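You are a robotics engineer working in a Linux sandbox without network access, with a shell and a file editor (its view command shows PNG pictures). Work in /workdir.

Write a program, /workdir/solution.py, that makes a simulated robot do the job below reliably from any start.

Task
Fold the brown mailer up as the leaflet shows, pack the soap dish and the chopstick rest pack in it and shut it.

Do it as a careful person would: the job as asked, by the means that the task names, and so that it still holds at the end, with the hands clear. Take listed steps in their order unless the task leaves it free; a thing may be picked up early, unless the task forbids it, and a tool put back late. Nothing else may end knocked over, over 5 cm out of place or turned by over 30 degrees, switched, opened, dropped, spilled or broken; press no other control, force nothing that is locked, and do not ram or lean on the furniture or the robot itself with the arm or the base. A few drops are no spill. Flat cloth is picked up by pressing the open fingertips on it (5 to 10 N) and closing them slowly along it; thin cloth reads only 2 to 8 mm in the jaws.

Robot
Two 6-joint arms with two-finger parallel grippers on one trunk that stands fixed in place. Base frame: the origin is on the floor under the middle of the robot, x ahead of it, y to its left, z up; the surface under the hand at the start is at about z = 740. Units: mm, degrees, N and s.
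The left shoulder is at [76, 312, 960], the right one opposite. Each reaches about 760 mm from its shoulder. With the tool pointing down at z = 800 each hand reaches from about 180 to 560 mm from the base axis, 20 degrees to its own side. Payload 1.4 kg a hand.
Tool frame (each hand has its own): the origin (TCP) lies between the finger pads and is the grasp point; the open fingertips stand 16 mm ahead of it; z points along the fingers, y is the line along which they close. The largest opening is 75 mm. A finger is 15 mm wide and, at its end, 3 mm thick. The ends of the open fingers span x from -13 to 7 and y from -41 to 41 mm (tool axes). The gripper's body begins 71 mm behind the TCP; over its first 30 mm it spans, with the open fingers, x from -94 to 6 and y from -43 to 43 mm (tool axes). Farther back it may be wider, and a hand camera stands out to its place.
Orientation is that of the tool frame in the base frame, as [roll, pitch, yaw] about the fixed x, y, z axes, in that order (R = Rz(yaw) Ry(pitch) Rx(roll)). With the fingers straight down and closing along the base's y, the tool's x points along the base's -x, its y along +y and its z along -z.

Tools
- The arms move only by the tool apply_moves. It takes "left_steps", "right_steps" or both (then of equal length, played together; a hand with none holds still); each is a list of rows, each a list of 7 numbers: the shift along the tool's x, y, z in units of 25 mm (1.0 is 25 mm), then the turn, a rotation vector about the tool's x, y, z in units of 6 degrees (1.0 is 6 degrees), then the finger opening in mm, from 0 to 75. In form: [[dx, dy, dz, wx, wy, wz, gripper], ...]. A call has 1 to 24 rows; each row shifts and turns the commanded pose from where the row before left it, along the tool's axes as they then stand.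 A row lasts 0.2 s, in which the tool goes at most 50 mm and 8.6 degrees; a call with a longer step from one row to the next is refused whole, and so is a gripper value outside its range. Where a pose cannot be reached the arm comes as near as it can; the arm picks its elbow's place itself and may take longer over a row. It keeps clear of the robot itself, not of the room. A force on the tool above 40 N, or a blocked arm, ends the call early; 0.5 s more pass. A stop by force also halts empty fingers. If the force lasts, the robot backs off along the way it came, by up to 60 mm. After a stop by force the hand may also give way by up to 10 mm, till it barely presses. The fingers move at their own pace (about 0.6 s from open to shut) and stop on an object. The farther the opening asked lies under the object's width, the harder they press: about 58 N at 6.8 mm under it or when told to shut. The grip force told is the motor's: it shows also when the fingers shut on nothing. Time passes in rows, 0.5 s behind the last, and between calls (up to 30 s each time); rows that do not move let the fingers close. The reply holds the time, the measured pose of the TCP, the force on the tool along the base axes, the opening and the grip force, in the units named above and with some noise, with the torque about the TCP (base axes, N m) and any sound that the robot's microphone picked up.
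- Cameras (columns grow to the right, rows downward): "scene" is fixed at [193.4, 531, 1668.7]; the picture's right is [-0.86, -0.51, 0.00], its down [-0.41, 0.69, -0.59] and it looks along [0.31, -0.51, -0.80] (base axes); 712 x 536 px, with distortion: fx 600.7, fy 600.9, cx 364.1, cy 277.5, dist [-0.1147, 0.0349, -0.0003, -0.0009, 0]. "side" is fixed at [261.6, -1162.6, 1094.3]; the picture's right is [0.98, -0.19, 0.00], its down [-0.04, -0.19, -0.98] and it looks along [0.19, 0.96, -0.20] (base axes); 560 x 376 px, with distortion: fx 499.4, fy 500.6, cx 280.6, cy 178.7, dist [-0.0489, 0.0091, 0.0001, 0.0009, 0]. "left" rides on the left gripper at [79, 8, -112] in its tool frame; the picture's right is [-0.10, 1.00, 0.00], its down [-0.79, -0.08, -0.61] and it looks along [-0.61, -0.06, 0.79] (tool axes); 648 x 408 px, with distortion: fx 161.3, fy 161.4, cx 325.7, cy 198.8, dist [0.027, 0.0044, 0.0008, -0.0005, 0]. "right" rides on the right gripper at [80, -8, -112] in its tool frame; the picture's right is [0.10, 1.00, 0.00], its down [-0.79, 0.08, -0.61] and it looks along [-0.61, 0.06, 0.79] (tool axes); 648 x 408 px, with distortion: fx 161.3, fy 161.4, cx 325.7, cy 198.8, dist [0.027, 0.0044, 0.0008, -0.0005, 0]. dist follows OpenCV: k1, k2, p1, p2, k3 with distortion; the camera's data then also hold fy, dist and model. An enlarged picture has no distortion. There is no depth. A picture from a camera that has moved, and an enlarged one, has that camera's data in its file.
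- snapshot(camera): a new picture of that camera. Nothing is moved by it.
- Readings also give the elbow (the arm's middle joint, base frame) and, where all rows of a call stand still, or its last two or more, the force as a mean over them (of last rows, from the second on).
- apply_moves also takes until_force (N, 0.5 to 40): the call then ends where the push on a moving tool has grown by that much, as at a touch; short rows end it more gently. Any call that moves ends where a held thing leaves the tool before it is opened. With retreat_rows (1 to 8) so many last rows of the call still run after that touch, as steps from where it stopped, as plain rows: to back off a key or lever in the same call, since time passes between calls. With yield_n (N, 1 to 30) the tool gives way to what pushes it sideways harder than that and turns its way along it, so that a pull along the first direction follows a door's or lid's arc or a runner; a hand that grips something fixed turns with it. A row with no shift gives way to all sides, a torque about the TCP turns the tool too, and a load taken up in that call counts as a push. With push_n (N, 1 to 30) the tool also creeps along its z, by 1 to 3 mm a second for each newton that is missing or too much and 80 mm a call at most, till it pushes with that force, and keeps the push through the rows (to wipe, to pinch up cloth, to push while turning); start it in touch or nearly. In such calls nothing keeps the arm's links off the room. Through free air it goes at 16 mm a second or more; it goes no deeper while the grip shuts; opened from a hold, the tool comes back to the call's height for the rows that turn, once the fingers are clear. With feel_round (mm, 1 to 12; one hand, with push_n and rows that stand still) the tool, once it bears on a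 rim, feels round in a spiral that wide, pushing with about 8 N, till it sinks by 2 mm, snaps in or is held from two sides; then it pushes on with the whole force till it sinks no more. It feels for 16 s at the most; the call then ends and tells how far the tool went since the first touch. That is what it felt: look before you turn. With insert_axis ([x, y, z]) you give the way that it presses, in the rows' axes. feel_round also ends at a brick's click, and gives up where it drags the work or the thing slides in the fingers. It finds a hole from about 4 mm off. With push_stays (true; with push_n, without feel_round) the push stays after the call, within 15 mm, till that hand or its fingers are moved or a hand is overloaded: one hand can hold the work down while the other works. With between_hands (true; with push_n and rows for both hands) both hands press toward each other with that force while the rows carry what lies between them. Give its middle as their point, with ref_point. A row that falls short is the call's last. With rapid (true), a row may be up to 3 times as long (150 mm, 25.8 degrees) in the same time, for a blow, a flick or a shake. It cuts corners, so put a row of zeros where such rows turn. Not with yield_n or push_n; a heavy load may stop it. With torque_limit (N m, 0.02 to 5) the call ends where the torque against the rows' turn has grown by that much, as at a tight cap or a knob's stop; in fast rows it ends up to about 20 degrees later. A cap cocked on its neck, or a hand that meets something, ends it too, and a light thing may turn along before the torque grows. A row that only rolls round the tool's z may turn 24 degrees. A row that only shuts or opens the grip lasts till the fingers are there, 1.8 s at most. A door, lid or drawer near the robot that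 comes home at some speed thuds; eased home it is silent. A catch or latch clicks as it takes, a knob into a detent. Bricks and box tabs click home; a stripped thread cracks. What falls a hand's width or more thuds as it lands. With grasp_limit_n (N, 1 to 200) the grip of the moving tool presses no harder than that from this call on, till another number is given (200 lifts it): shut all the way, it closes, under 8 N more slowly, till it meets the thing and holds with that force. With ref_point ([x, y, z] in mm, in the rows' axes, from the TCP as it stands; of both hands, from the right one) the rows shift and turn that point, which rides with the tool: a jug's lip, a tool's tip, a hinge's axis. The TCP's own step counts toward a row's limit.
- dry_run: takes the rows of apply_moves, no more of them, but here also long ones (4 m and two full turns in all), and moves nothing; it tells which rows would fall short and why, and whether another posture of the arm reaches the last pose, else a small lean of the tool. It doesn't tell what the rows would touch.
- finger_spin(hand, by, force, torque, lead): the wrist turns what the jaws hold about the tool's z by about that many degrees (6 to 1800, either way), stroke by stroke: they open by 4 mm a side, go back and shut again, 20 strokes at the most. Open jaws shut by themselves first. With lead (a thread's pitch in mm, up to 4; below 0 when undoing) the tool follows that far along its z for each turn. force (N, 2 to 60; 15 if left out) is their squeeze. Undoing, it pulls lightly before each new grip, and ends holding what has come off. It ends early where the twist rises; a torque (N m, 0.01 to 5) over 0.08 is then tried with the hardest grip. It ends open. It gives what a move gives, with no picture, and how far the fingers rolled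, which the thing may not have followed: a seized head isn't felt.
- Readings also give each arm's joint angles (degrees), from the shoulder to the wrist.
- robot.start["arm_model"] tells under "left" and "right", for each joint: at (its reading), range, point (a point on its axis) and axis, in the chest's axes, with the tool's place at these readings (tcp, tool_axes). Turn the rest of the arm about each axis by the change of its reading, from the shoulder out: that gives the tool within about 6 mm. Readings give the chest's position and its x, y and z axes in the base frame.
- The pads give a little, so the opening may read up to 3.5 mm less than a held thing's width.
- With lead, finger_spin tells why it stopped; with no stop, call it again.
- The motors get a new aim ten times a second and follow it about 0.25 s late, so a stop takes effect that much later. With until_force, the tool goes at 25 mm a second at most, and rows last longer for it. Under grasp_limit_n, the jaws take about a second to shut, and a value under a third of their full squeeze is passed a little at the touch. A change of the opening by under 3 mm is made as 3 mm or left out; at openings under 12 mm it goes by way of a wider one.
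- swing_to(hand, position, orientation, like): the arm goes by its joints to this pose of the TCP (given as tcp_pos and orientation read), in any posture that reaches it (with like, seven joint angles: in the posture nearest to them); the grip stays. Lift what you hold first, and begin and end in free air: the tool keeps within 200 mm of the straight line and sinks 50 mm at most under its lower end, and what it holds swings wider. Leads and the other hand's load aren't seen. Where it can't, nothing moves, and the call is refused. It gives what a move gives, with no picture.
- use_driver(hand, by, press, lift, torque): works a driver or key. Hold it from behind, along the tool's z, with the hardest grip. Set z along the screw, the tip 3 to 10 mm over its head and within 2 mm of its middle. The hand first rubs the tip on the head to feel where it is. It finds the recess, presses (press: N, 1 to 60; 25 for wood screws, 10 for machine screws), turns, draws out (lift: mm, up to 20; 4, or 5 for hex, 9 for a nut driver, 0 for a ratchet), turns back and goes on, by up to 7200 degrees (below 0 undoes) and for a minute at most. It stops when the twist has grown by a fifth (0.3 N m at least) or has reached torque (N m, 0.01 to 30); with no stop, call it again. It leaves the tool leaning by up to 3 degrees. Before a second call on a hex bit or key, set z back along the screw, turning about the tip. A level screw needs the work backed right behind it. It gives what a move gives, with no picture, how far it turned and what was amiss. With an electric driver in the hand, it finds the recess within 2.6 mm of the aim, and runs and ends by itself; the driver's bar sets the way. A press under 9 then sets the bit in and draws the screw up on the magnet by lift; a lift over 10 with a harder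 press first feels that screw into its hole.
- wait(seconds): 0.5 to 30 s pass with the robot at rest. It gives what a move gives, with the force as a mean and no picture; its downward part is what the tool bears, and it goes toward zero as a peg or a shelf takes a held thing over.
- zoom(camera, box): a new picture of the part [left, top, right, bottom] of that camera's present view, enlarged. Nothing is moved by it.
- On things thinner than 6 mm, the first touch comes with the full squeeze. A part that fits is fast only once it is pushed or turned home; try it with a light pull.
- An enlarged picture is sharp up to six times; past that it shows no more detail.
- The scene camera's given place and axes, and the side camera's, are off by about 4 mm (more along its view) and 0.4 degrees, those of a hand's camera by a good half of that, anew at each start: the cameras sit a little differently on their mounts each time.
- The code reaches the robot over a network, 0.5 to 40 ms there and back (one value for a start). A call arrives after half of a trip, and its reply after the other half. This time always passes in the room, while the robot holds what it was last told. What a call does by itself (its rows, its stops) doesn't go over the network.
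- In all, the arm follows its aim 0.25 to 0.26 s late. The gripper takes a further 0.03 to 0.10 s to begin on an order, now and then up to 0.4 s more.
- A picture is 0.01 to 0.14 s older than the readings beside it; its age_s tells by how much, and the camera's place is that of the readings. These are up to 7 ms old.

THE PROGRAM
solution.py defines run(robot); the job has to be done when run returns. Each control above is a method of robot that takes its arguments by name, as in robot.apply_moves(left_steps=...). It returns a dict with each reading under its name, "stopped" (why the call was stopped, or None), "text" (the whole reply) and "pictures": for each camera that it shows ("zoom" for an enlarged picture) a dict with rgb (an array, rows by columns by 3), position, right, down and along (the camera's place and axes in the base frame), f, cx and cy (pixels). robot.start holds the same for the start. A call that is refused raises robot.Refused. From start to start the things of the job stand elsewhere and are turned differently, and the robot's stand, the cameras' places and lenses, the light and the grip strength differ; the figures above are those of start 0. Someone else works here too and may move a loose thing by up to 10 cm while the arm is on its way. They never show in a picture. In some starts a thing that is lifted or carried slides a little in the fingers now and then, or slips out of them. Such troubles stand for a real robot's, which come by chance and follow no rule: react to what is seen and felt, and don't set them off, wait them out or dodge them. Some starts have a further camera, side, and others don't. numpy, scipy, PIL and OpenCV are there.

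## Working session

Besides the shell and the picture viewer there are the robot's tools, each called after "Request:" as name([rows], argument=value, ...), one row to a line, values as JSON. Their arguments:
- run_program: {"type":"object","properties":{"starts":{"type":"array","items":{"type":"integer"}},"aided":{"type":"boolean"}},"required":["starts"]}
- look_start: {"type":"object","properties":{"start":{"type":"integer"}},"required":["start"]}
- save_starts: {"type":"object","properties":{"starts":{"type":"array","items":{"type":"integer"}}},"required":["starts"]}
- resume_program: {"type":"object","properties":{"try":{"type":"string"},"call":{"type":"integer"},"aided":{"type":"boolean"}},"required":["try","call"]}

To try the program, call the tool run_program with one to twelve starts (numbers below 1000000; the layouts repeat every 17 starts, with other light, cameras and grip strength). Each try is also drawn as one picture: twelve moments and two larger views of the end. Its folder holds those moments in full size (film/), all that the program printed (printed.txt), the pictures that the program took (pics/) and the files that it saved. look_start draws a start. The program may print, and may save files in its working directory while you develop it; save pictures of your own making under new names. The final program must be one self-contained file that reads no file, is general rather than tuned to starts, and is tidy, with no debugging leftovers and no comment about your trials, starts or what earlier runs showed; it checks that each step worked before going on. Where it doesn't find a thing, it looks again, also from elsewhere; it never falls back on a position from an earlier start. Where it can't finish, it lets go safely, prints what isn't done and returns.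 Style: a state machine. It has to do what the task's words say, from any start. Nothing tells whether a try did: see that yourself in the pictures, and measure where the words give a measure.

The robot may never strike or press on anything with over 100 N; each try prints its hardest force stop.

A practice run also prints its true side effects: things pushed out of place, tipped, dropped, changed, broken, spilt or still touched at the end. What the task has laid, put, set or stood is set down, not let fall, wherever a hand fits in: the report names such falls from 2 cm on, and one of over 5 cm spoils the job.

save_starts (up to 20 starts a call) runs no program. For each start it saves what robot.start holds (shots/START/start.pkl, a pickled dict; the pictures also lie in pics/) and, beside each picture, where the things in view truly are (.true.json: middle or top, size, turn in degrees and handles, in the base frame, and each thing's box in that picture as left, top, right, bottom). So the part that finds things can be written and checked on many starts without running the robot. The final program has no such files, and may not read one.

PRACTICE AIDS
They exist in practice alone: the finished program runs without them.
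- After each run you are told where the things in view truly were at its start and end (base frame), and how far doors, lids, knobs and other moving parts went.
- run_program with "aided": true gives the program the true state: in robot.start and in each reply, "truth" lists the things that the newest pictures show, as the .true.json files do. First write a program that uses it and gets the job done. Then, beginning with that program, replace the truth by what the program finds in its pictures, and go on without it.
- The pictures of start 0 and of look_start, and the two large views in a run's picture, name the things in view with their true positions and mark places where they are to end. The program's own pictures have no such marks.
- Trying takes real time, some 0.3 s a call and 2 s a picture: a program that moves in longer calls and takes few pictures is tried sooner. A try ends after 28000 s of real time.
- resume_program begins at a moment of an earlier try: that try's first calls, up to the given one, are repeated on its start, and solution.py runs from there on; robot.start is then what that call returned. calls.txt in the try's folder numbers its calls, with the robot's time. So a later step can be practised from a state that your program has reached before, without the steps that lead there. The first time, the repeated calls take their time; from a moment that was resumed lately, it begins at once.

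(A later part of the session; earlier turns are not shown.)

Request:
run_program(starts=[20,31,33])

```text
start 20: the program ran to its end; ended at 243 s after 234 calls; force stops 0; side effects: none; picture: runs/088_start20/film.png
truly, at the start (base frame, mm): brown mailer middle [331.0, 100.0, 741.0], turned -117.0 degrees; soap dish middle [352.0, 438.0, 749.0], turned -134.0 degrees; brown mailer inside top [335.0, 99.0, 743.0], turned -117.0 degrees; chopstick rest pack middle [265.0, -170.0, 748.0], turned -35.0 degrees; brown mailer right wall top middle [257.0, -43.0, 741.0], turned to 0.0 degrees (shut 90.0, open 0.0); brown mailer right outer wall middle [272.0, -14.0, 741.0], turned to -0.0 degrees (shut 90.0, open 0.0); brown mailer right inner wall middle [242.0, -72.0, 741.0], turned to 0.0 degrees (shut 90.0, open 0.0); brown mailer right back ear middle [352.0, -46.0, 741.0], turned to 0.0 degrees (shut 90.0, open 0.0); brown mailer right front ear middle [199.0, 33.0, 741.0], turned to -0.0 degrees (shut 90.0, open 0.0); brown mailer back wall middle [409.0, 60.0, 741.0], turned to -0.0 degrees (shut 90.0, open 0.0); brown mailer front wall middle [254.0, 141.0, 741.0], turned to 0.0 degrees (shut 90.0, open 0.0); brown mailer right lid wing middle [436.0, -77.0, 741.0], turned to 0.0 degrees (shut 90.0, open 0.0); brown mailer left front ear middle [310.0, 247.0, 741.0], turned to -0.0 degrees (shut 90.0, open 0.0); brown mailer left wall top middle [406.0, 244.0, 741.0], turned to 0.0 degrees (shut 90.0, open 0.0); brown mailer left outer wall middle [391.0, 214.0, 741.0], turned to -0.0 degrees (shut 90.0, open 0.0); brown mailer left inner wall middle [421.0, 273.0, 741.0], turned to 0.0 degrees (shut 90.0, open 0.0)
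truly, at the end (base frame, mm): brown mailer middle [335.0, 92.0, 742.0], turned -180.0 degrees; soap dish middle [352.0, 438.0, 749.0], turned -134.0 degrees; brown mailer inside top [335.0, 88.0, 743.0], turned -180.0 degrees; chopstick rest pack middle [381.0, -463.0, 748.0], turned 0.0 degrees; brown mailer back wall middle [335.0, 4.0, 742.0], turned to -0.0 degrees (shut 90.0, open 0.0); brown mailer right outer wall middle [206.0, 91.0, 742.0], turned to 0.0 degrees (shut 90.0, open 0.0); brown mailer right back ear middle [215.0, 5.0, 742.0], turned to 0.1 degrees (shut 90.0, open 0.0); brown mailer front wall middle [334.0, 179.0, 745.0], turned to 6.2 degrees (shut 90.0, open 0.0); brown mailer right wall top middle [173.0, 91.0, 742.0], turned to -0.1 degrees (shut 90.0, open 0.0); brown mailer right front ear middle [214.0, 177.0, 745.0], turned to 0.0 degrees (shut 90.0, open 0.0); brown mailer lid middle [336.0, -82.0, 742.0], turned to -0.0 degrees (shut 90.0, open 0.0); brown mailer left outer wall middle [463.0, 92.0, 742.0], turned to 0.0 degrees (shut 90.0, open 0.0); brown mailer left back ear middle [456.0, 6.0, 742.0], turned to 0.1 degrees (shut 90.0, open 0.0); brown mailer right inner wall middle [140.0, 91.0, 741.0], turned to -0.0 degrees (shut 90.0, open 0.0); brown mailer right lid wing middle [227.0, -83.0, 742.0], turned to 0.1 degrees (shut 90.0, open 0.0); brown mailer left front ear middle [455.0, 178.0, 745.0], turned to 0.0 degrees (shut 90.0, open 0.0)
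truly, parts that move: brown mailer right wall top turns from 90 (shut) to 0 (open) degrees: 0 at the start, -0.1 to 0 on the way, -0.1 at the end; brown mailer right outer wall turns from 90 (shut) to 0 (open) degrees: -0 at the start, -0 to 0.3 on the way, 0 at the end; brown mailer right inner wall turns from 90 (shut) to 0 (open) degrees: 0 at the start, 0 to 0 on the way, -0 at the end; brown mailer right back ear turns from 90 (shut) to 0 (open) degrees: 0 at the start, 0 to 0.1 on the way, 0.1 at the end; brown mailer right front ear turns from 90 (shut) to 0 (open) degrees: -0 at the start, -0 to -0 on the way, 0 at the end; brown mailer back wall turns from 90 (shut) to 0 (open) degrees: -0 at the start, -0 to -0 on the way, -0 at the end; brown mailer front wall turns from 90 (shut) to 0 (open) degrees: 0 at the start, 0 to 6.2 on the way, 6.2 at the end; brown mailer right lid wing turns from 90 (shut) to 0 (open) degrees: 0 at the start, 0 to 0.1 on the way, 0.1 at the end
real 302 TROUBLE 234 the left hand cannot reach [300. 400. 930.] recover:1804 let_go:1147

start 31: the program ran to its end; ended at 855 s after 673 calls; force stops 0; side effects: none; picture: runs/088_start31/film.png
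truly, at the start (base frame, mm): brown mailer middle [383.0, 3.0, 741.0], turned -116.0 degrees; soap dish middle [619.0, 224.0, 749.0], turned -59.0 degrees; brown mailer inside top [387.0, 1.0, 743.0], turned -116.0 degrees; chopstick rest pack middle [557.0, -310.0, 748.0], turned -20.0 degrees; brown mailer right wall top middle [312.0, -143.0, 741.0], turned to 0.0 degrees (shut 90.0, open 0.0); brown mailer right outer wall middle [327.0, -113.0, 741.0], turned to -0.0 degrees (shut 90.0, open 0.0); brown mailer right inner wall middle [298.0, -172.0, 741.0], turned to 0.0 degrees (shut 90.0, open 0.0); brown mailer right front ear middle [253.0, -68.0, 741.0], turned to -0.0 degrees (shut 90.0, open 0.0); brown mailer right back ear middle [408.0, -143.0, 741.0], turned to 0.0 degrees (shut 90.0, open 0.0); brown mailer front wall middle [305.0, 41.0, 741.0], turned to 0.0 degrees (shut 90.0, open 0.0); brown mailer back wall middle [462.0, -36.0, 741.0], turned to -0.0 degrees (shut 90.0, open 0.0); brown mailer right lid wing middle [492.0, -172.0, 741.0], turned to 0.0 degrees (shut 90.0, open 0.0); brown mailer lid middle [539.0, -73.0, 741.0], turned to -0.0 degrees (shut 90.0, open 0.0); brown mailer left outer wall middle [439.0, 118.0, 741.0], turned to -0.0 degrees (shut 90.0, open 0.0); brown mailer left front ear middle [358.0, 149.0, 741.0], turned to -0.0 degrees (shut 90.0, open 0.0); brown mailer left back ear middle [513.0, 73.0, 741.0], turned to 0.0 degrees (shut 90.0, open 0.0)
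truly, at the end (base frame, mm): brown mailer middle [401.0, -2.0, 741.0], turned -87.0 degrees; soap dish middle [406.0, 30.0, 752.0], turned 3.0 degrees; brown mailer inside top [405.0, -2.0, 743.0], turned -87.0 degrees; chopstick rest pack middle [413.0, -38.0, 751.0], turned 1.0 degrees; brown mailer right wall top middle [406.0, -97.0, 802.0], turned to 89.5 degrees (shut 90.0, open 0.0); brown mailer left wall top middle [396.0, 93.0, 801.0], turned to 92.9 degrees (shut 90.0, open 0.0); brown mailer right front ear middle [374.0, -99.0, 770.0], turned to 89.7 degrees (shut 90.0, open 0.0); brown mailer left front ear middle [364.0, 91.0, 770.0], turned to 90.0 degrees (shut 90.0, open 0.0); brown mailer right outer wall middle [406.0, -101.0, 772.0], turned to 89.5 degrees (shut 90.0, open 0.0); brown mailer left outer wall middle [396.0, 96.0, 772.0], turned to 89.6 degrees (shut 90.0, open 0.0); brown mailer right inner wall middle [406.0, -94.0, 772.0], turned to 89.8 degrees (shut 90.0, open 0.0); brown mailer left inner wall middle [397.0, 89.0, 772.0], turned to 86.4 degrees (shut 90.0, open 0.0); brown mailer right lid wing middle [406.0, -87.0, 777.0], turned to 95.8 degrees (shut 90.0, open 0.0); brown mailer left lid wing middle [397.0, 82.0, 777.0], turned to 95.8 degrees (shut 90.0, open 0.0); brown mailer left back ear middle [428.0, 94.0, 770.0], turned to 90.0 degrees (shut 90.0, open 0.0); brown mailer right back ear middle [437.0, -96.0, 770.0], turned to 89.5 degrees (shut 90.0, open 0.0)
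truly, parts that move: brown mailer right wall top turns from 90 (shut) to 0 (open) degrees: 0 at the start, -0.1 to 97.9 on the way, 89.5 at the end; brown mailer right outer wall turns from 90 (shut) to 0 (open) degrees: -0 at the start, -0 to 90.6 on the way, 89.5 at the end; brown mailer right inner wall turns from 90 (shut) to 0 (open) degrees: 0 at the start, 0 to 111.3 on the way, 89.8 at the end; brown mailer right front ear turns from 90 (shut) to 0 (open) degrees: -0 at the start, -27.8 to 172 on the way, 89.7 at the end; brown mailer right back ear turns from 90 (shut) to 0 (open) degrees: 0 at the start, -58.6 to 159.9 on the way, 89.5 at the end; brown mailer front wall turns from 90 (shut) to 0 (open) degrees: 0 at the start, 0 to 148.2 on the way, 89.4 at the end; brown mailer back wall turns from 90 (shut) to 0 (open) degrees: -0 at the start, -0 to 156.4 on the way, 91 at the end; brown mailer right lid wing turns from 90 (shut) to 0 (open) degrees: 0 at the start, 0 to 172 on the way, 95.8 at the end
real 1147 ==None 673

start 33: the program ran to its end; ended at 867 s after 678 calls; force stops 0; side effects: none; picture: runs/088_start33/film.png
truly, at the start (base frame, mm): brown mailer middle [419.0, -31.0, 741.0], turned -25.0 degrees; soap dish middle [572.0, 294.0, 749.0], turned 156.0 degrees; brown mailer inside top [421.0, -27.0, 743.0], turned -25.0 degrees; chopstick rest pack middle [379.0, -406.0, 748.0], turned 163.0 degrees; brown mailer front wall middle [382.0, -110.0, 741.0], turned to 0.0 degrees (shut 90.0, open 0.0); brown mailer left front ear middle [274.0, -58.0, 741.0], turned to -0.0 degrees (shut 90.0, open 0.0); brown mailer left outer wall middle [303.0, 24.0, 741.0], turned to -0.0 degrees (shut 90.0,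 open 0.0); brown mailer right front ear middle [492.0, -160.0, 741.0], turned to -0.0 degrees (shut 90.0, open 0.0); brown mailer left wall top middle [273.0, 38.0, 741.0], turned to 0.0 degrees (shut 90.0, open 0.0); brown mailer left inner wall middle [243.0, 52.0, 741.0], turned to 0.0 degrees (shut 90.0, open 0.0); brown mailer right outer wall middle [536.0, -85.0, 741.0], turned to -0.0 degrees (shut 90.0, open 0.0); brown mailer back wall middle [457.0, 49.0, 741.0], turned to -0.0 degrees (shut 90.0, open 0.0); brown mailer left back ear middle [347.0, 98.0, 741.0], turned to 0.0 degrees (shut 90.0, open 0.0); brown mailer right wall top middle [566.0, -99.0, 741.0], turned to 0.0 degrees (shut 90.0, open 0.0); brown mailer left lid wing middle [395.0, 173.0, 741.0], turned to 0.0 degrees (shut 90.0, open 0.0); brown mailer right inner wall middle [596.0, -113.0, 741.0], turned to 0.0 degrees (shut 90.0, open 0.0)
truly, at the end (base frame, mm): brown mailer middle [404.0, 0.0, 741.0], turned -88.0 degrees; soap dish middle [408.0, 30.0, 752.0], turned -178.0 degrees; brown mailer inside top [408.0, 0.0, 743.0], turned -88.0 degrees; chopstick rest pack middle [412.0, -34.0, 751.0], turned -178.0 degrees; brown mailer right wall top middle [407.0, -96.0, 801.0], turned to 92.8 degrees (shut 90.0, open 0.0); brown mailer left wall top middle [400.0, 95.0, 801.0], turned to 92.7 degrees (shut 90.0, open 0.0); brown mailer right front ear middle [375.0, -97.0, 770.0], turned to 89.6 degrees (shut 90.0, open 0.0); brown mailer left front ear middle [368.0, 93.0, 770.0], turned to 89.7 degrees (shut 90.0, open 0.0); brown mailer right outer wall middle [407.0, -99.0, 772.0], turned to 89.6 degrees (shut 90.0, open 0.0); brown mailer left outer wall middle [400.0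, 98.0, 772.0], turned to 89.6 degrees (shut 90.0, open 0.0); brown mailer right inner wall middle [407.0, -92.0, 772.0], turned to 86.6 degrees (shut 90.0, open 0.0); brown mailer left inner wall middle [401.0, 91.0, 772.0], turned to 86.6 degrees (shut 90.0, open 0.0); brown mailer right lid wing middle [407.0, -85.0, 777.0], turned to 95.2 degrees (shut 90.0, open 0.0); brown mailer left lid wing middle [401.0, 84.0, 777.0], turned to 96.4 degrees (shut 90.0, open 0.0); brown mailer left back ear middle [432.0, 96.0, 770.0], turned to 89.7 degrees (shut 90.0, open 0.0); brown mailer right back ear middle [439.0, -94.0, 770.0], turned to 89.5 degrees (shut 90.0, open 0.0)
truly, parts that move: brown mailer front wall turns from 90 (shut) to 0 (open) degrees: 0 at the start, 0 to 150 on the way, 89.4 at the end; brown mailer left front ear turns from 90 (shut) to 0 (open) degrees: -0 at the start, -34.9 to 172 on the way, 89.7 at the end; brown mailer left outer wall turns from 90 (shut) to 0 (open) degrees: -0 at the start, -0.1 to 90.7 on the way, 89.6 at the end; brown mailer right front ear turns from 90 (shut) to 0 (open) degrees: -0 at the start, -34.9 to 171.5 on the way, 89.6 at the end; brown mailer left wall top turns from 90 (shut) to 0 (open) degrees: 0 at the start, -0.2 to 97.9 on the way, 92.7 at the end; brown mailer left inner wall turns from 90 (shut) to 0 (open) degrees: 0 at the start, 0 to 110.4 on the way, 86.6 at the end; brown mailer right outer wall turns from 90 (shut) to 0 (open) degrees: -0 at the start, -0.1 to 90.7 on the way, 89.6 at the end; brown mailer back wall turns from 90 (shut) to 0 (open) degrees: -0 at the start, -0 to 157.5 on the way, 91 at the end
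real 1178 ==None 678
```

```bash
cd /workdir && ./q; cat > sides.sh <<'E'
for d in runs/$1*; do awk '/^==lift_side/{f=1} /^==pack/{f=0} f' $d/out.txt | grep -v '^==\|!' | sed -E 's/^\[[0-9]+\] q[.0-9]+ //; s/\. */ /g; s/front/f/g; s/back/b/g; s/outer/o/g; s/inner/i/g; s/=//g' | tr -s ' ' | awk '{p=$0;sub(/^.*\] -?[0-9]+ /,"",p); print (NR%4==0)?$0:p}' | tr '\n' ';'; echo; done
E
sh sides.sh 088
```

```text
## 088_start20 END recover 222 lid=None topR=None topL=None
<lift_edges 103> ! 222 left hand out of reach, approached as far as the arm can: row 8 (row 8: the arm would meet the robot's body; short | TROUBLE 222 a pose was out of reach lift_edges:1449 lever:1301 | (lift_edges 103 x7) | <recover 222> TROUBLE 226 the left hand cannot reach [300. 400. 930.] recover:1804 let_go:1147 | TROUBLE 230 the left hand cannot reach [300. 400. 930.] recover:1804 let_go:1147 | TROUBLE 233 the left hand cannot reach [300. 400. 930.] recover:1804 let_go:1147 | TROUBLE 234 the left hand cannot reach [300. 400. 930.] recover:1804 let_go:1147
## 088_start31 END None 673 lid=91 topR=None topL=None

## 088_start33 END None 678 lid=91 topR=None topL=None


iR3 ;iR11 ;iL9 ;[417 7 ] -93 beL98 b79 ;feL100 f80 ;beR95 b74 ;feR100 f78 ;[422 8 ] -91 f89 ;b91 ;f88 b92 oR38 iR13 feR99 beR94 ;f89 b92 oR48 iR31 feR95 beR94 ;[421 6 ] -93 f88 b92 oR90 iR90 feR90 beR90 ;f88 b92 oR90 iR90 feR90 beR90 ;f88 b92 oL40 iL9 feL101 beL100 ;f90 b92 oL49 iL32 feL94 beL95 ;[422 6 ] -93 f89 b92 oL90 iL90 feL90 beL90 ;f89 b91 oL90 iL90 feL90 beL90 ;f89 ;
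iR9 ;iL4 ;iL10 ;[415 -7 ] -86 beL98 b80 ;feL101 f82 ;beR97 b74 ;feR99 f80 ;[421 -5 ] -84 f90 ;b91 ;f91 b91 oR43 iR11 feR98 beR96 ;f92 b91 oR46 iR30 feR97 beR96 ;[420 -8 ] -86 f91 b91 oR90 iR90 feR90 beR90 ;f89 b91 oR90 iR90 feR90 beR90 ;f89 b91 oL35 iL14 feL100 beL100 ;f89 b91 oL42 iL28 feL100 beL97 ;[424 -11 ] -88 f90 b91 oL90 iL90 feL90 beL90 ;f90 b91 oL90 iL90 feL90 beL90 ;f89 ;
```

```bash
cd /workdir && ls && wc -l src/*.py && cat src/job.py
```

```text
a.py
at.py
cal.pkl
dry.py
e.py
ends.py
exp
final.py
geo.py
lag.pkl
lg.py
lq.py
lt.py
mk.py
o
p
pics
pk.py
q
rect.py
replay.py
runs
shots
show.py
sides.sh
solution.py
solution_087_final.py
src
src_060
src_065
src_067
src_069
src_077
src_084
src_087
start0
sub.py
t10.py
t11.py
t12.py
t13.py
t14.py
t15.py
t16.py
t17.py
t18.py
t19.py
t2.py
t20.py
t21.py
t22.py
t23.py
t24.py
t25.py
t26.py
t27.py
t28.py
t29.py
t3.py
t30.py
t31.py
t32.py
t33.py
t34.py
t4.py
t5.py
t6.py
t7.py
t8.py
t9.py
tools.py
trk.py
truthtab.py
tt.py
val.pkl
val2.pkl
run 073 (aided): 1,3,4,10 ok; 6 roll_side force stops; 7 wings rest 85 / tops 82 -> lid blocked, tracker took lid as shut
run 074-076: roll at r=14 (r=8 jams on top), tabs force top<=70 while on floor; click at top 80; light-grip stroke down ratchets. Wings need rest>=89 (push 167); re-push after blocked lid works. t24.py (tuck trace), t25.py (side trace)
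run 077: seat press landed 5 mm outward (stiction, random 0.3-0.5 deg a joint; not learnable) -> Rig.land closed loop
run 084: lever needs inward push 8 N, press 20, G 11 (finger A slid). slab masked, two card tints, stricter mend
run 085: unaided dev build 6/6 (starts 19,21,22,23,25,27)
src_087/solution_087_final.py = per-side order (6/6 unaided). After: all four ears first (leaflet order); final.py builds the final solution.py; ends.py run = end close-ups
  137 src/base.py
  142 src/find.py
  347 src/fit.py
  467 src/job.py
  113 src/model.py
  304 src/rig.py
  325 src/work.py
 1835 total


# How the lid may stand once it has been drawn down: shut, ajar, sprung open, or stopped by its wings.
LID_STATES = [dict(lid=88, tuck=91), dict(lid=70, tuck=100), dict(lid=40, tuck=58), dict(lid=12, tuck=54)]


class Job(Worker):
    """The states of the job. Each does a step, checks it and names the state that follows."""

    def __init__(self, robot):
        super().__init__(robot)
        self.lid_arm = self.front_arm = None
        self.locked = 0     # how many side walls are home
        self.packed = {}    # the items that were seen well placed in the mailer, with their places in it

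    def survey(self):
        """Find the blank and the table's margins, and calibrate the arms and cameras on the blank."""
        self.park(*self.arms)
        views = [self.rig.view(camera) for camera in ("scene", *HANDS)]
        blank = find_blank(views)
        for view in views:
            learn_card(view, blank)
        blank = fit_mailer(views, blank, FLAT, {}, (24, 18, 14, 10, 7, 5, 4, 3, 3))
        middle, sightings = apply(blank.pose @ CENTRE, np.zeros(3)), []
        for dx, dy, z, lean, roll, sway in ((0, 170, 110, 0, 0, 0), (-60, 110, 50, 25, -45, 10), (0, 140, 60, 15, 60, 0),
                                            (30, 150, 40, 20, 10, 40), (-40, 130, 60, 10, 100, 0), (0, 260, 100, 10, 20, 0)):
            centre = vec(np.clip(middle[0], 350, 440) + dx, np.clip(middle[1], -50, 50), TABLE + z)
            self.rig.move({arm: [Aim(frame(attitude(arm.side * 25, lean, arm.side * roll, arm.side * sway),
                                           centre - arm.side * dy * Y), 0)] for arm in self.arms}, FULL)
            sightings += [(self.rig.view(arm.hand), arm.q) for arm in self.arms]
        sightings += [(self.rig.view(name, np.vstack(blank.hulls())), None) for name in self.rig.fixed]
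        good = []
        for view, q in sightings:
            learn_card(view, blank)
            if fit_mailer([view], blank, [1e-3] * 6, {}, (24, 24, 18, 14, 10, 10, 7, 5, 4, 3, 3)).quality > 0.65:
                good.append((view, q))
        names = [view.name for view, _ in good]
        if min(names.count(hand) for hand in HANDS) < 4 or "scene" not in names:
            raise Trouble("the blank is not to be seen well")
        self.mailer = Mailer(self.rig.calibrate(good, blank.pose))
        self.edge, self.far = find_margins(self.rig.view("scene"), self.mailer)
        return "clear_table"

    def clear_table(self):
        """Put the items aside, out of the blank's way."""
        def ways(arm, item):
            spot = (max(self.edge + 80, 380), math.copysign(465, item[1, 3]), TABLE)
            across = rot(Z, arm.bearing(item[:3, 3])[0]) @ Y
            for yaw, way, lean in itertools.product(range(0, 360, 30), (0, 180), range(-15, 41, 5)):
                R = rot(across, -lean) @ attitude(yaw_of(item) + way)
                take = frame(R, item[:3, 3] + Z * (4 + 30 * abs(R[2, 1])))
                put = frame(rot(Z, yaw), spot) @ inv(item) @ take
                if abs(wrap(yaw - yaw_of(item))) < 120:
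                    yield abs(lean) + 120 * abs(R[2, 1]) + abs(sin(yaw)), [take, shifted(take, 25 * Z), shifted(put, 25 * Z), put]

        for name in ITEMS:
            place = self.locate(name)[:3, 3]
            if abs(place[1]) < 430 or place[0] > 480:
                self.transfer(name, ways)
                return "clear_table"
        return "place_blank"

    def place_blank(self):
        """Drag the blank until it lies crosswise, with its lid to one side."""
        side = 1 if abs(self.mailer.yaw) > 90 else -1
        self.lid_arm, self.front_arm = (self.right, self.left)[::side]
        goal = frame(rot(Z, 90 + 90 * side), (np.clip(self.far - 285, 365, 400), 40 * side, TABLE))
        miss = inv(goal) @ self.mailer.pose
        if np.linalg.norm(miss[:2, 3]) < 18 and abs(yaw_of(miss)) < 6:
            return "lift_edges"
        self.slide(goal)
        return "place_blank"

    def lift_edges(self):
        """Bend the tuck flap and the front wall up far enough for a finger to get under them."""
        if self.mailer.angles["tuck"] < 22:
            self.park(self.front_arm)
            self.lever(self.lid_arm, "tuck", 54.2, 0, 50)
        elif self.mailer.angles["front"] < 11:
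            self.park(self.lid_arm)
            self.lever(self.front_arm, "front", 60, -30 * np.sign(self.mailer.pose[0, 0]), 48)
        else:
            return "raise_walls"
        return "lift_edges"

    def raise_walls(self):
        """Press the front wall flat, hold the blank down by it and press the back wall flat too, so that both stay upright."""
        def lift(crease, lean, way):
            def aim(angle, radius, moment):
                R = crease.hand(np.interp(angle, (90, 145), (-58, -35)), lean, way)
                return Aim(frame(R, crease.at(angle, radius, 3 * (angle > 60))), 0, moment / radius * crease.ray(angle + 90), pace=15)

            tuck = self.mailer.angles["tuck"]
            under = 176 + max(54 * cos(tuck) - (54 * sin(tuck) - 8.5) / 1.28, 10)
            first = aim(1.3, under + 25, 0)
            return [Aim(shifted(first.pose, 30 * Z), 0), first, aim(1.3, under, 0), aim(8, under - 8, 100),
                    *(aim(a, min(under - 14, 196), 250) for a in range(16, 61, 11)),
                    *(aim(a, r, 280) for a, r in ((66, 170), (70, 130), (75, 90), (82, 60))),
                    *(aim(a, 46, np.interp(a, (90, 135, 160), (250, 380, 1000))) for a in range(90, 171, 8))]

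        def plan():
            return {back: self.pin(back, "back", 48, -along, -40, 22),
                    front: self.scoop(front, "front", along, self.mailer.point("front", along, -117.5), 138, 420)}

        def lean_on(arm, angle, force, tilt):
            crease = creases[arm]
            return Aim(frame(rot(crease.axis, tilt) @ axes[arm], crease.at(angle, 46, 4) + 2.5 * crease.out), 0,
                       -force * (Z + 0.18 * crease.out), pace=8)

        front, back, along = self.front_arm, self.lid_arm, -33 * np.sign(self.mailer.pose[0, 0])
        paths = self.approach(plan)
        creases = {front: Crease(self.mailer, "front", along), back: Crease(self.mailer, "back", -along)}
        lifting = self.easiest(back, lift, creases[back])
        axes = {front: paths[front][-6].pose[:3, :3], back: lifting[-1].pose[:3, :3]}
        self.rig.move({back: paths[back], front: paths[front][:2]})
        self.rig.settle(front)
< truncated lines 250-347 >
...     self.hold_and_push(holder, pusher, lambda: (self.pin_beside(holder, tag), self.roll(pusher, tag, False)))
            self.look_at_side((48, 62), (outer, knee))
        else:
            return "roll_side"
        return "raise_side"

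    def roll(self, arm, tag, home):
        """A path on which one finger bends a side wall's knee; to roll it home, the jaws then go down over the wall."""
        def path(crease, lean, way):
            def aim(outer, knee, radius, force, behind=0.0):
                angle = outer + knee
                point = (crease.at(outer, 60) + 6.7 * crease.ray(outer + min(0.65 * knee, 90)) + radius * crease.ray(angle)
                         - (behind + np.interp(angle, (150, 190), (4.5, 1.5))) * crease.ray(angle + 90))
                R = crease.hand(np.interp(angle, (100, 190), (-25, 0) if home else (-55, -25)), lean, way)
                return Aim(pad_at(R, point, 38 * home, crease.out), 38 * home, -force * Z - min(force, 1) * crease.out, pace=7)

            outer, knee = self.mailer.angles["outer" + tag], min(self.mailer.knee(tag), 110)
            radius = 14 if home else 20
            first = aim(outer, knee, radius, 0, 18)
            aims = [Aim(shifted(first.pose, 30 * crease.out), first.grip), first,
                    *(aim(a, knee, radius, 1) for a in np.linspace(outer, 90, 6))]
            if home:
                return [*aims, *[aim(90, 110, 14, 11)] * 8, aim(90, 140, 18, 8), aim(90, 148, 30, 5),
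                        *[aim(90, 152, 59, 2)] * 3]
            return [*aims, *(aim(92, k, 20, k / 20) for k in np.linspace(knee, 115, 24)), aim(90, 85, 20, 2),
                    aim(65, 70, 20, 0), aim(40, 55, 20, 0, 20)]

        return self.easiest(arm, path, Crease(self.mailer, "outer" + tag, -4), (22,))

    def roll_side(self):
        """Roll the inner wall over the ears, squeeze its foot to the slots, and stroke it down in a light grip until the tabs click."""
        def squeeze():
            wide = pusher.aim
            low = shifted(wide.pose, (wide.grip - 12) / 2 * Crease(self.mailer, "outer" + tag).out)
            high = shifted(low, 12 * Z)
            if pusher.tip[2, 3] < TABLE + 25:
                self.rig.move({pusher: [Aim(low, 0)] * 6})
                for _ in range(6):
                    if "click" in self.rig.heard:
                        break
                    self.rig.move({pusher: [*[Aim(low, 13)] * 2, *[Aim(high, 13)] * 2, *[Aim(high, 0)] * 5,
                                            *[Aim(low, force=-14 * Z)] * 4, Aim(low)]}, 6)
            self.rig.move({pusher: [*[Aim(low, 26)] * 4, Aim(shifted(low, -85 * low[:3, 2]), pace=15)]}, FULL)

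        tag, pusher, holder = self.sides[0]
        self.hold_and_push(holder, pusher, lambda: (self.pin_beside(holder, tag), self.roll(pusher, tag, True)), squeeze)
        return "seat_side" if self.side_stands() else "raise_side"

    def side_stands(self):
        """Look whether the rolled side wall stays up; once its tabs have clicked, its creases count as fast."""
        tag = self.sides[0][0]
        if "click" in self.rig.heard:
            self.fast.update({name + tag: 90.0 for name in ("outer", "top", "inner", "front_ear", "back_ear")})
        self.look_at_side((90, 180), (50, 102))
        return self.mailer.angles["outer" + tag] > 75

    def press_side(self, arm, tag, force, tilt):
        """A path on which closed fingers press on top of a double side wall."""
        def path(crease, lean, way):
            top = frame(crease.hand(tilt, lean, way), crease.at(90, 64, -5.5))
            return [Aim(shifted(top, -25 * top[:3, 2]), 0), Aim(shifted(top, 6 * Z)), *[Aim(top, force=-force * Z, pace=4)] * 6]

        return self.easiest(arm, path, Crease(self.mailer, "outer" + tag, -4), (10,))

    def seat_side(self):
        """Press the double wall down until its tabs are home."""
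        tag, arm, other = self.sides[0]
        self.park(other)
        aims = self.approach(lambda: {arm: self.press_side(arm, tag, 25, 0)})[arm]
        top = self.rig.land(arm, aims[-1].pose, self.mailer.pose[:3, 0])
        self.rig.move({arm: [*[Aim(top, force=aims[-1].force)] * 12, Aim(top), aims[0]]})
        if not self.side_stands() or "outer" + tag not in self.fast:
            return "raise_side"
        self.locked, self.rig.heard = self.locked + 1, ""
        return "place_box"

    def pack(self):
        """Set the items down side by side in the mailer, clear of where the wings and the tuck flap go."""
        def ways(_, item):
            slot = self.mailer.pose @ frame(rot(Z, 90), (middle, 0, CARD))
            hold = frame(attitude(0, 24), (-4, 0, 5))
            for way in (0, 180):
                take, put = item @ frame(rot(Z, way)) @ hold, slot @ hold
                near = blend(take, put, max(0.0, 1 - 150 / np.linalg.norm((put - take)[:3, 3])))
                back = shifted(put, (65 - ITEMS[name][0][0] / 2) * slot[:3, 0])
                low = [] if np.allclose(near, take) else [shifted(take, 25 * Z), shifted(near, 25 * Z)]
                yield abs(yaw_of(take @ inv(put))) / 10, [take, *low, shifted(near, 85 * Z), shifted(put, 85 * Z), back]

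        places = {name: inv(self.mailer.pose) @ self.locate(name) for name in ITEMS if name not in self.packed}
        for name in list(places):
            u, v, _ = apply(places[name], BLOCK * ITEMS[name][0]).T
            if np.abs(u).max() < 80 and abs(u.mean()) > 20 and -49 < v.min() and v.max() < 66:
                self.packed[name] = places.pop(name)
        if not places:
            return "place_box"
        name = min(places, key=lambda name: np.linalg.norm(places[name][:2, 3]))
        own, (other,) = places.pop(name), (*places.values(), *self.packed.values())
        beside, inside = other[0, 3], panel_at(other[:2, 3]) == 0
        middle = -math.copysign(np.clip(66 - abs(beside), 33, 44), beside) if inside else math.copysign(33, own[0, 3])
        arm = self.transfer(name, ways)
        self.hover(arm, apply(self.mailer.pose, (88 * arm.side, -15, 120)))
        self.look()
        return "pack"

    def at_tuck(self, arm, lid, tuck, press=0.0, bend=0.0, close=0.0):
        """An aim that holds the tuck flap at these angles, pressing along the lid and with these moments on flap and lid."""
        fold, tilt = Crease(self.mailer.copy(lid=lid), "tuck", 15 * arm.side), np.clip(lid + tuck, 20, 79 - lid / 6)
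        R = Crease(self.mailer, "back").hand(tilt, 24, -arm.side)
        force = (close - bend) / LID * fold.up - press * fold.out
        return Aim(frame(R, fold.at(tuck, 37)), 0, force, bend * fold.axis - np.cross(37 * fold.ray(tuck), force), 8)

    def pinch_tuck(self, arm, press):
        """A path on which the jaws take the tuck flap from above; its first two aims, reversed, let go again."""
        lid, tuck = self.mailer.angles["lid"], self.mailer.angles["tuck"]
        hold, bent = self.at_tuck(arm, lid, tuck).pose, max(tuck, 16 - lid)
        return [Aim(shifted(hold, 36 * Crease(self.mailer, "tuck").ray(tuck)), 36), Aim(hold, 36, pace=10),
                *[self.at_tuck(arm, lid, bent)] * 5, self.at_tuck(arm, lid, bent, press, min(8 * (bent - tuck), 190))]

    def fold_wings(self):
        """Push each wing in until it nearly touches the lid, so that it stays square."""
        def sweep():
            def aim(angle, load):
                R = side.hand(-56, np.interp(angle, (30, 130), (8, 28)), -pusher.side)
                return Aim(frame(R, wing.at(angle, 38, np.interp(angle, (0, 60), (12, 5)))), 0, 3.5 * load * wing.ray(angle + 90), pace=12)

            side, wing, rest = Crease(self.mailer, "outer" + tag), Crease(self.mailer, name, 176), self.mailer.angles[name]
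            first, last = aim(rest - 20, 0), aim(60, 0)
            return [Aim(shifted(first.pose, 40 * side.out), 0), first, *(aim(a, 1) for a in np.linspace(rest + 10, 167, 12)),
                    *[aim(167, 1)] * 12, aim(130, 0.5), aim(95, 0), last, Aim(shifted(last.pose, 50 * side.out + 25 * Z))]

        enough = 89 if self.mailer.angles["tuck"] < 42 else 97
        for tag, pusher, holder in (("R", self.right, self.left), ("L", self.left, self.right)) * 2:
            name = "wing" + tag
            if self.mailer.angles[name] < enough:
                self.park(*self.arms)
                self.hold_and_push(holder, pusher, lambda: (self.pinch_tuck(holder, 7), sweep()))
                self.look({name: 92}, **{name: 15}, lid=5, tuck=5)
        return "fold_tuck" if min(self.mailer.angles["wing" + tag] for tag in "RL") > 84 else "fold_wings"

    def fold_tuck(self):
        """Bend the tuck flap over, and lead the lid past the upright."""
        def plan():
            lid, tuck = self.mailer.angles["lid"], self.mailer.angles["tuck"]
            leading = [self.at_tuck(arm, a, 82 - a, 2, 3.7 * (30 - a), min(8 * (a + 22), 190)) for a in range(-15, 31, 15)]
            free = self.at_tuck(arm, 5, 52)
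            return {arm: [*self.pinch_tuck(arm, 4),
                          *(self.at_tuck(arm, *angles, 4, 190) for angles in np.linspace((lid, max(tuck + 15, 25 - lid)), (-24, 106), 10)),
                          *[self.at_tuck(arm, -24, 106, 4, 190)] * 5, *leading, free, *[Aim(free.pose, 36)] * 3,
                          Aim(shifted(free.pose, -45 * free.pose[:3, 2]), pace=15)]}

        if self.mailer.angles["tuck"] > 42 and self.mailer.angles["lid"] > -5:
            return "shut_lid"
        arm = self.right
        self.park(self.left)
        self.rig.move(self.approach(plan))
        self.look(dict(lid=5, tuck=50), lid=10, tuck=10)
        return "fold_tuck"

    def astride_fold(self, lid, tuck, rest, gap=0.0, slack=0.0):
        """An aim with one fingertip on the tuck flap and one on the lid; gap and slack take them off these faces."""
        back, hinge, fold = Crease(self.mailer, "back"), Crease(self.mailer, "lid"), Crease(self.mailer.copy(lid=lid), "tuck")
        radius = np.interp(lid, (5, 46, 72, 80), (45, 36, 35, 26))
        near, far = fold.at(tuck, radius, 3 + gap), hinge.at(lid, LID - 35, 3)
        on_tuck = np.clip(4 * (tuck - rest["tuck"]), 0, 195) / radius * (gap == 0)
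        lacking = min(7 * (lid - rest["lid"]), 180) - on_tuck * (radius + LID * cos(tuck))
        closing = fold.ray(tuck) / (LID * sin(tuck)) if slack else hinge.ray(lid + 90) / (LID - 35)
        R = back.hand(max(atan2((far - near)[2], (far - near) @ back.out), 20 - 0.3 * lid), 18, -1)
        width = min(np.linalg.norm(far - near) + slack, 75)
        return Aim(pad_at(R, near, width, back.out), width, on_tuck * fold.ray(tuck + 90) + lacking * closing, pace=6)

    def shut_lid(self):
        """Draw the lid down by its tuck flap, squeeze the flap in between the jaws, and lead it down behind the front wall."""
        def plan():
            rest.update(self.mailer.angles)
            lid, tuck = rest["lid"], rest["tuck"]
            drawn = [*np.linspace((lid, tuck), (lid + 20, tuck + 22), 4), *np.linspace((lid + 24, tuck + 22), (68, tuck + 25), 4)]
            return {holder: self.press_side(holder, "L", 22, -32),
                    pusher: [*(self.astride_fold(lid, tuck, rest, gap, 14) for gap in (26, 8)),
                             *(self.astride_fold(a, t, rest, 0, 14) for a, t in drawn)]}

        holder, pusher, rest = self.left, self.right, {}
        if self.mailer.angles["lid"] > 66:
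            return "press_lid"
        paths = self.approach(plan, 150)
        self.rig.move({arm: path[:2] for arm, path in paths.items()})
        self.rig.settle(*self.arms)
        self.rig.move({arm: path[2:] for arm, path in paths.items()})
        rest["lid"], tuck, lack = 32, rest["tuck"] + 30, 0
        for _ in range(3):
            angles = np.linspace(tuck, np.clip(tuck + lack, 122, 150), 8)
            self.rig.move({pusher: [self.astride_fold(46, angle, rest, 0, 14) for angle in angles]})
            moved = self.look(dict(lid=52, tuck=110), dict(lid=60, tuck=85), *LID_STATES[2:], lid=6, tuck=7)
            tuck, lack = angles[-1], 114 - self.mailer.angles["tuck"]
            if moved > 20 or not 7 < lack < 25:
                break
        if lack <= 7:
            down = [self.astride_fold(a, t, rest) for a, t in (*np.linspace((46, tuck), (72, (tuck + 106) / 2), 6), (75, 98))]
            home = [self.astride_fold(a, t, rest, 1) for a, t in ((78, 82), (81, 45), (84, 10), (90, -8))]
            self.rig.move({pusher: [down[0], *down, *home, *[Aim(home[-1].pose, force=-7 * Z)] * 3]})
        free = shifted(pusher.aim.pose, 5 * Z)
        self.rig.move({pusher: [Aim(free), *[Aim(free, 75)] * 2, Aim(shifted(free, 125 * Z - 45 * self.mailer.pose[:3, 1]), pace=15)]})
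        self.rig.move({holder: paths[holder][1::-1]})
        self.look(*LID_STATES, lid=6, tuck=5)
        return "fold_wings" if self.mailer.angles["lid"] < 20 else "fold_tuck"

    def press_lid(self):
        """Press the lid home if it still stands proud."""
        def press(crease, lean, way):
            hinge = Crease(self.mailer, "lid")
            above, home = (frame(crease.hand(0, lean, way), hinge.at(a, 90, 3)) for a in (self.mailer.angles["lid"] - 20, 91))
            return [Aim(above, 0), *[Aim(home, force=-8 * Z, pace=6)] * 8, Aim(above)]

        self.park(*self.arms)
        self.look(*LID_STATES, lid=6, tuck=5)
        if self.mailer.angles["lid"] > 88:
            return None
        if self.mailer.angles["lid"] > 66:
            self.rig.move(self.approach(lambda: {self.right: self.easiest(self.right, press, Crease(self.mailer, "outerR"), (15,))}))
        return "fold_tuck"

    def recover(self):
        """Let go, find the mailer anew, and take the job up where it stands."""
        self.let_go()
        if self.mailer is None:
            return "survey"
        full = len(self.packed) == len(ITEMS)
        for _ in self.lookouts():
            with contextlib.suppress(Trouble):
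                self.look({}, *LID_STATES * full)
                self.look(**dict.fromkeys(FOLDS, 15))
                break
        else:
            raise Trouble("the mailer is not to be seen")
        if self.mailer.angles["back"] < 45:
            return "clear_table"
        return "fold_tuck" if full and self.mailer.angles["lid"] > 12 else "place_box"


def run(robot):
    job, state, visits = Job(robot), "survey", collections.Counter()
    while state and visits[state] < (8 if state == "recover" else 20):
        visits[state] += 1
        try:
            state = getattr(job, state)()
        except (Trouble, ValueError, robot.Refused) as trouble:
            print(f"{state}: {trouble}")
            state = "recover"
    if state is None:
        print("The mailer is folded, packed and shut.")
        return
    with contextlib.suppress(Trouble, robot.Refused):
        job.let_go()
    steps = ("folding the mailer", "packing the items", "shutting the lid")
    print("Not done: " + ", ".join(steps[job.locked // 2 + len(job.packed) // 2:]))
```

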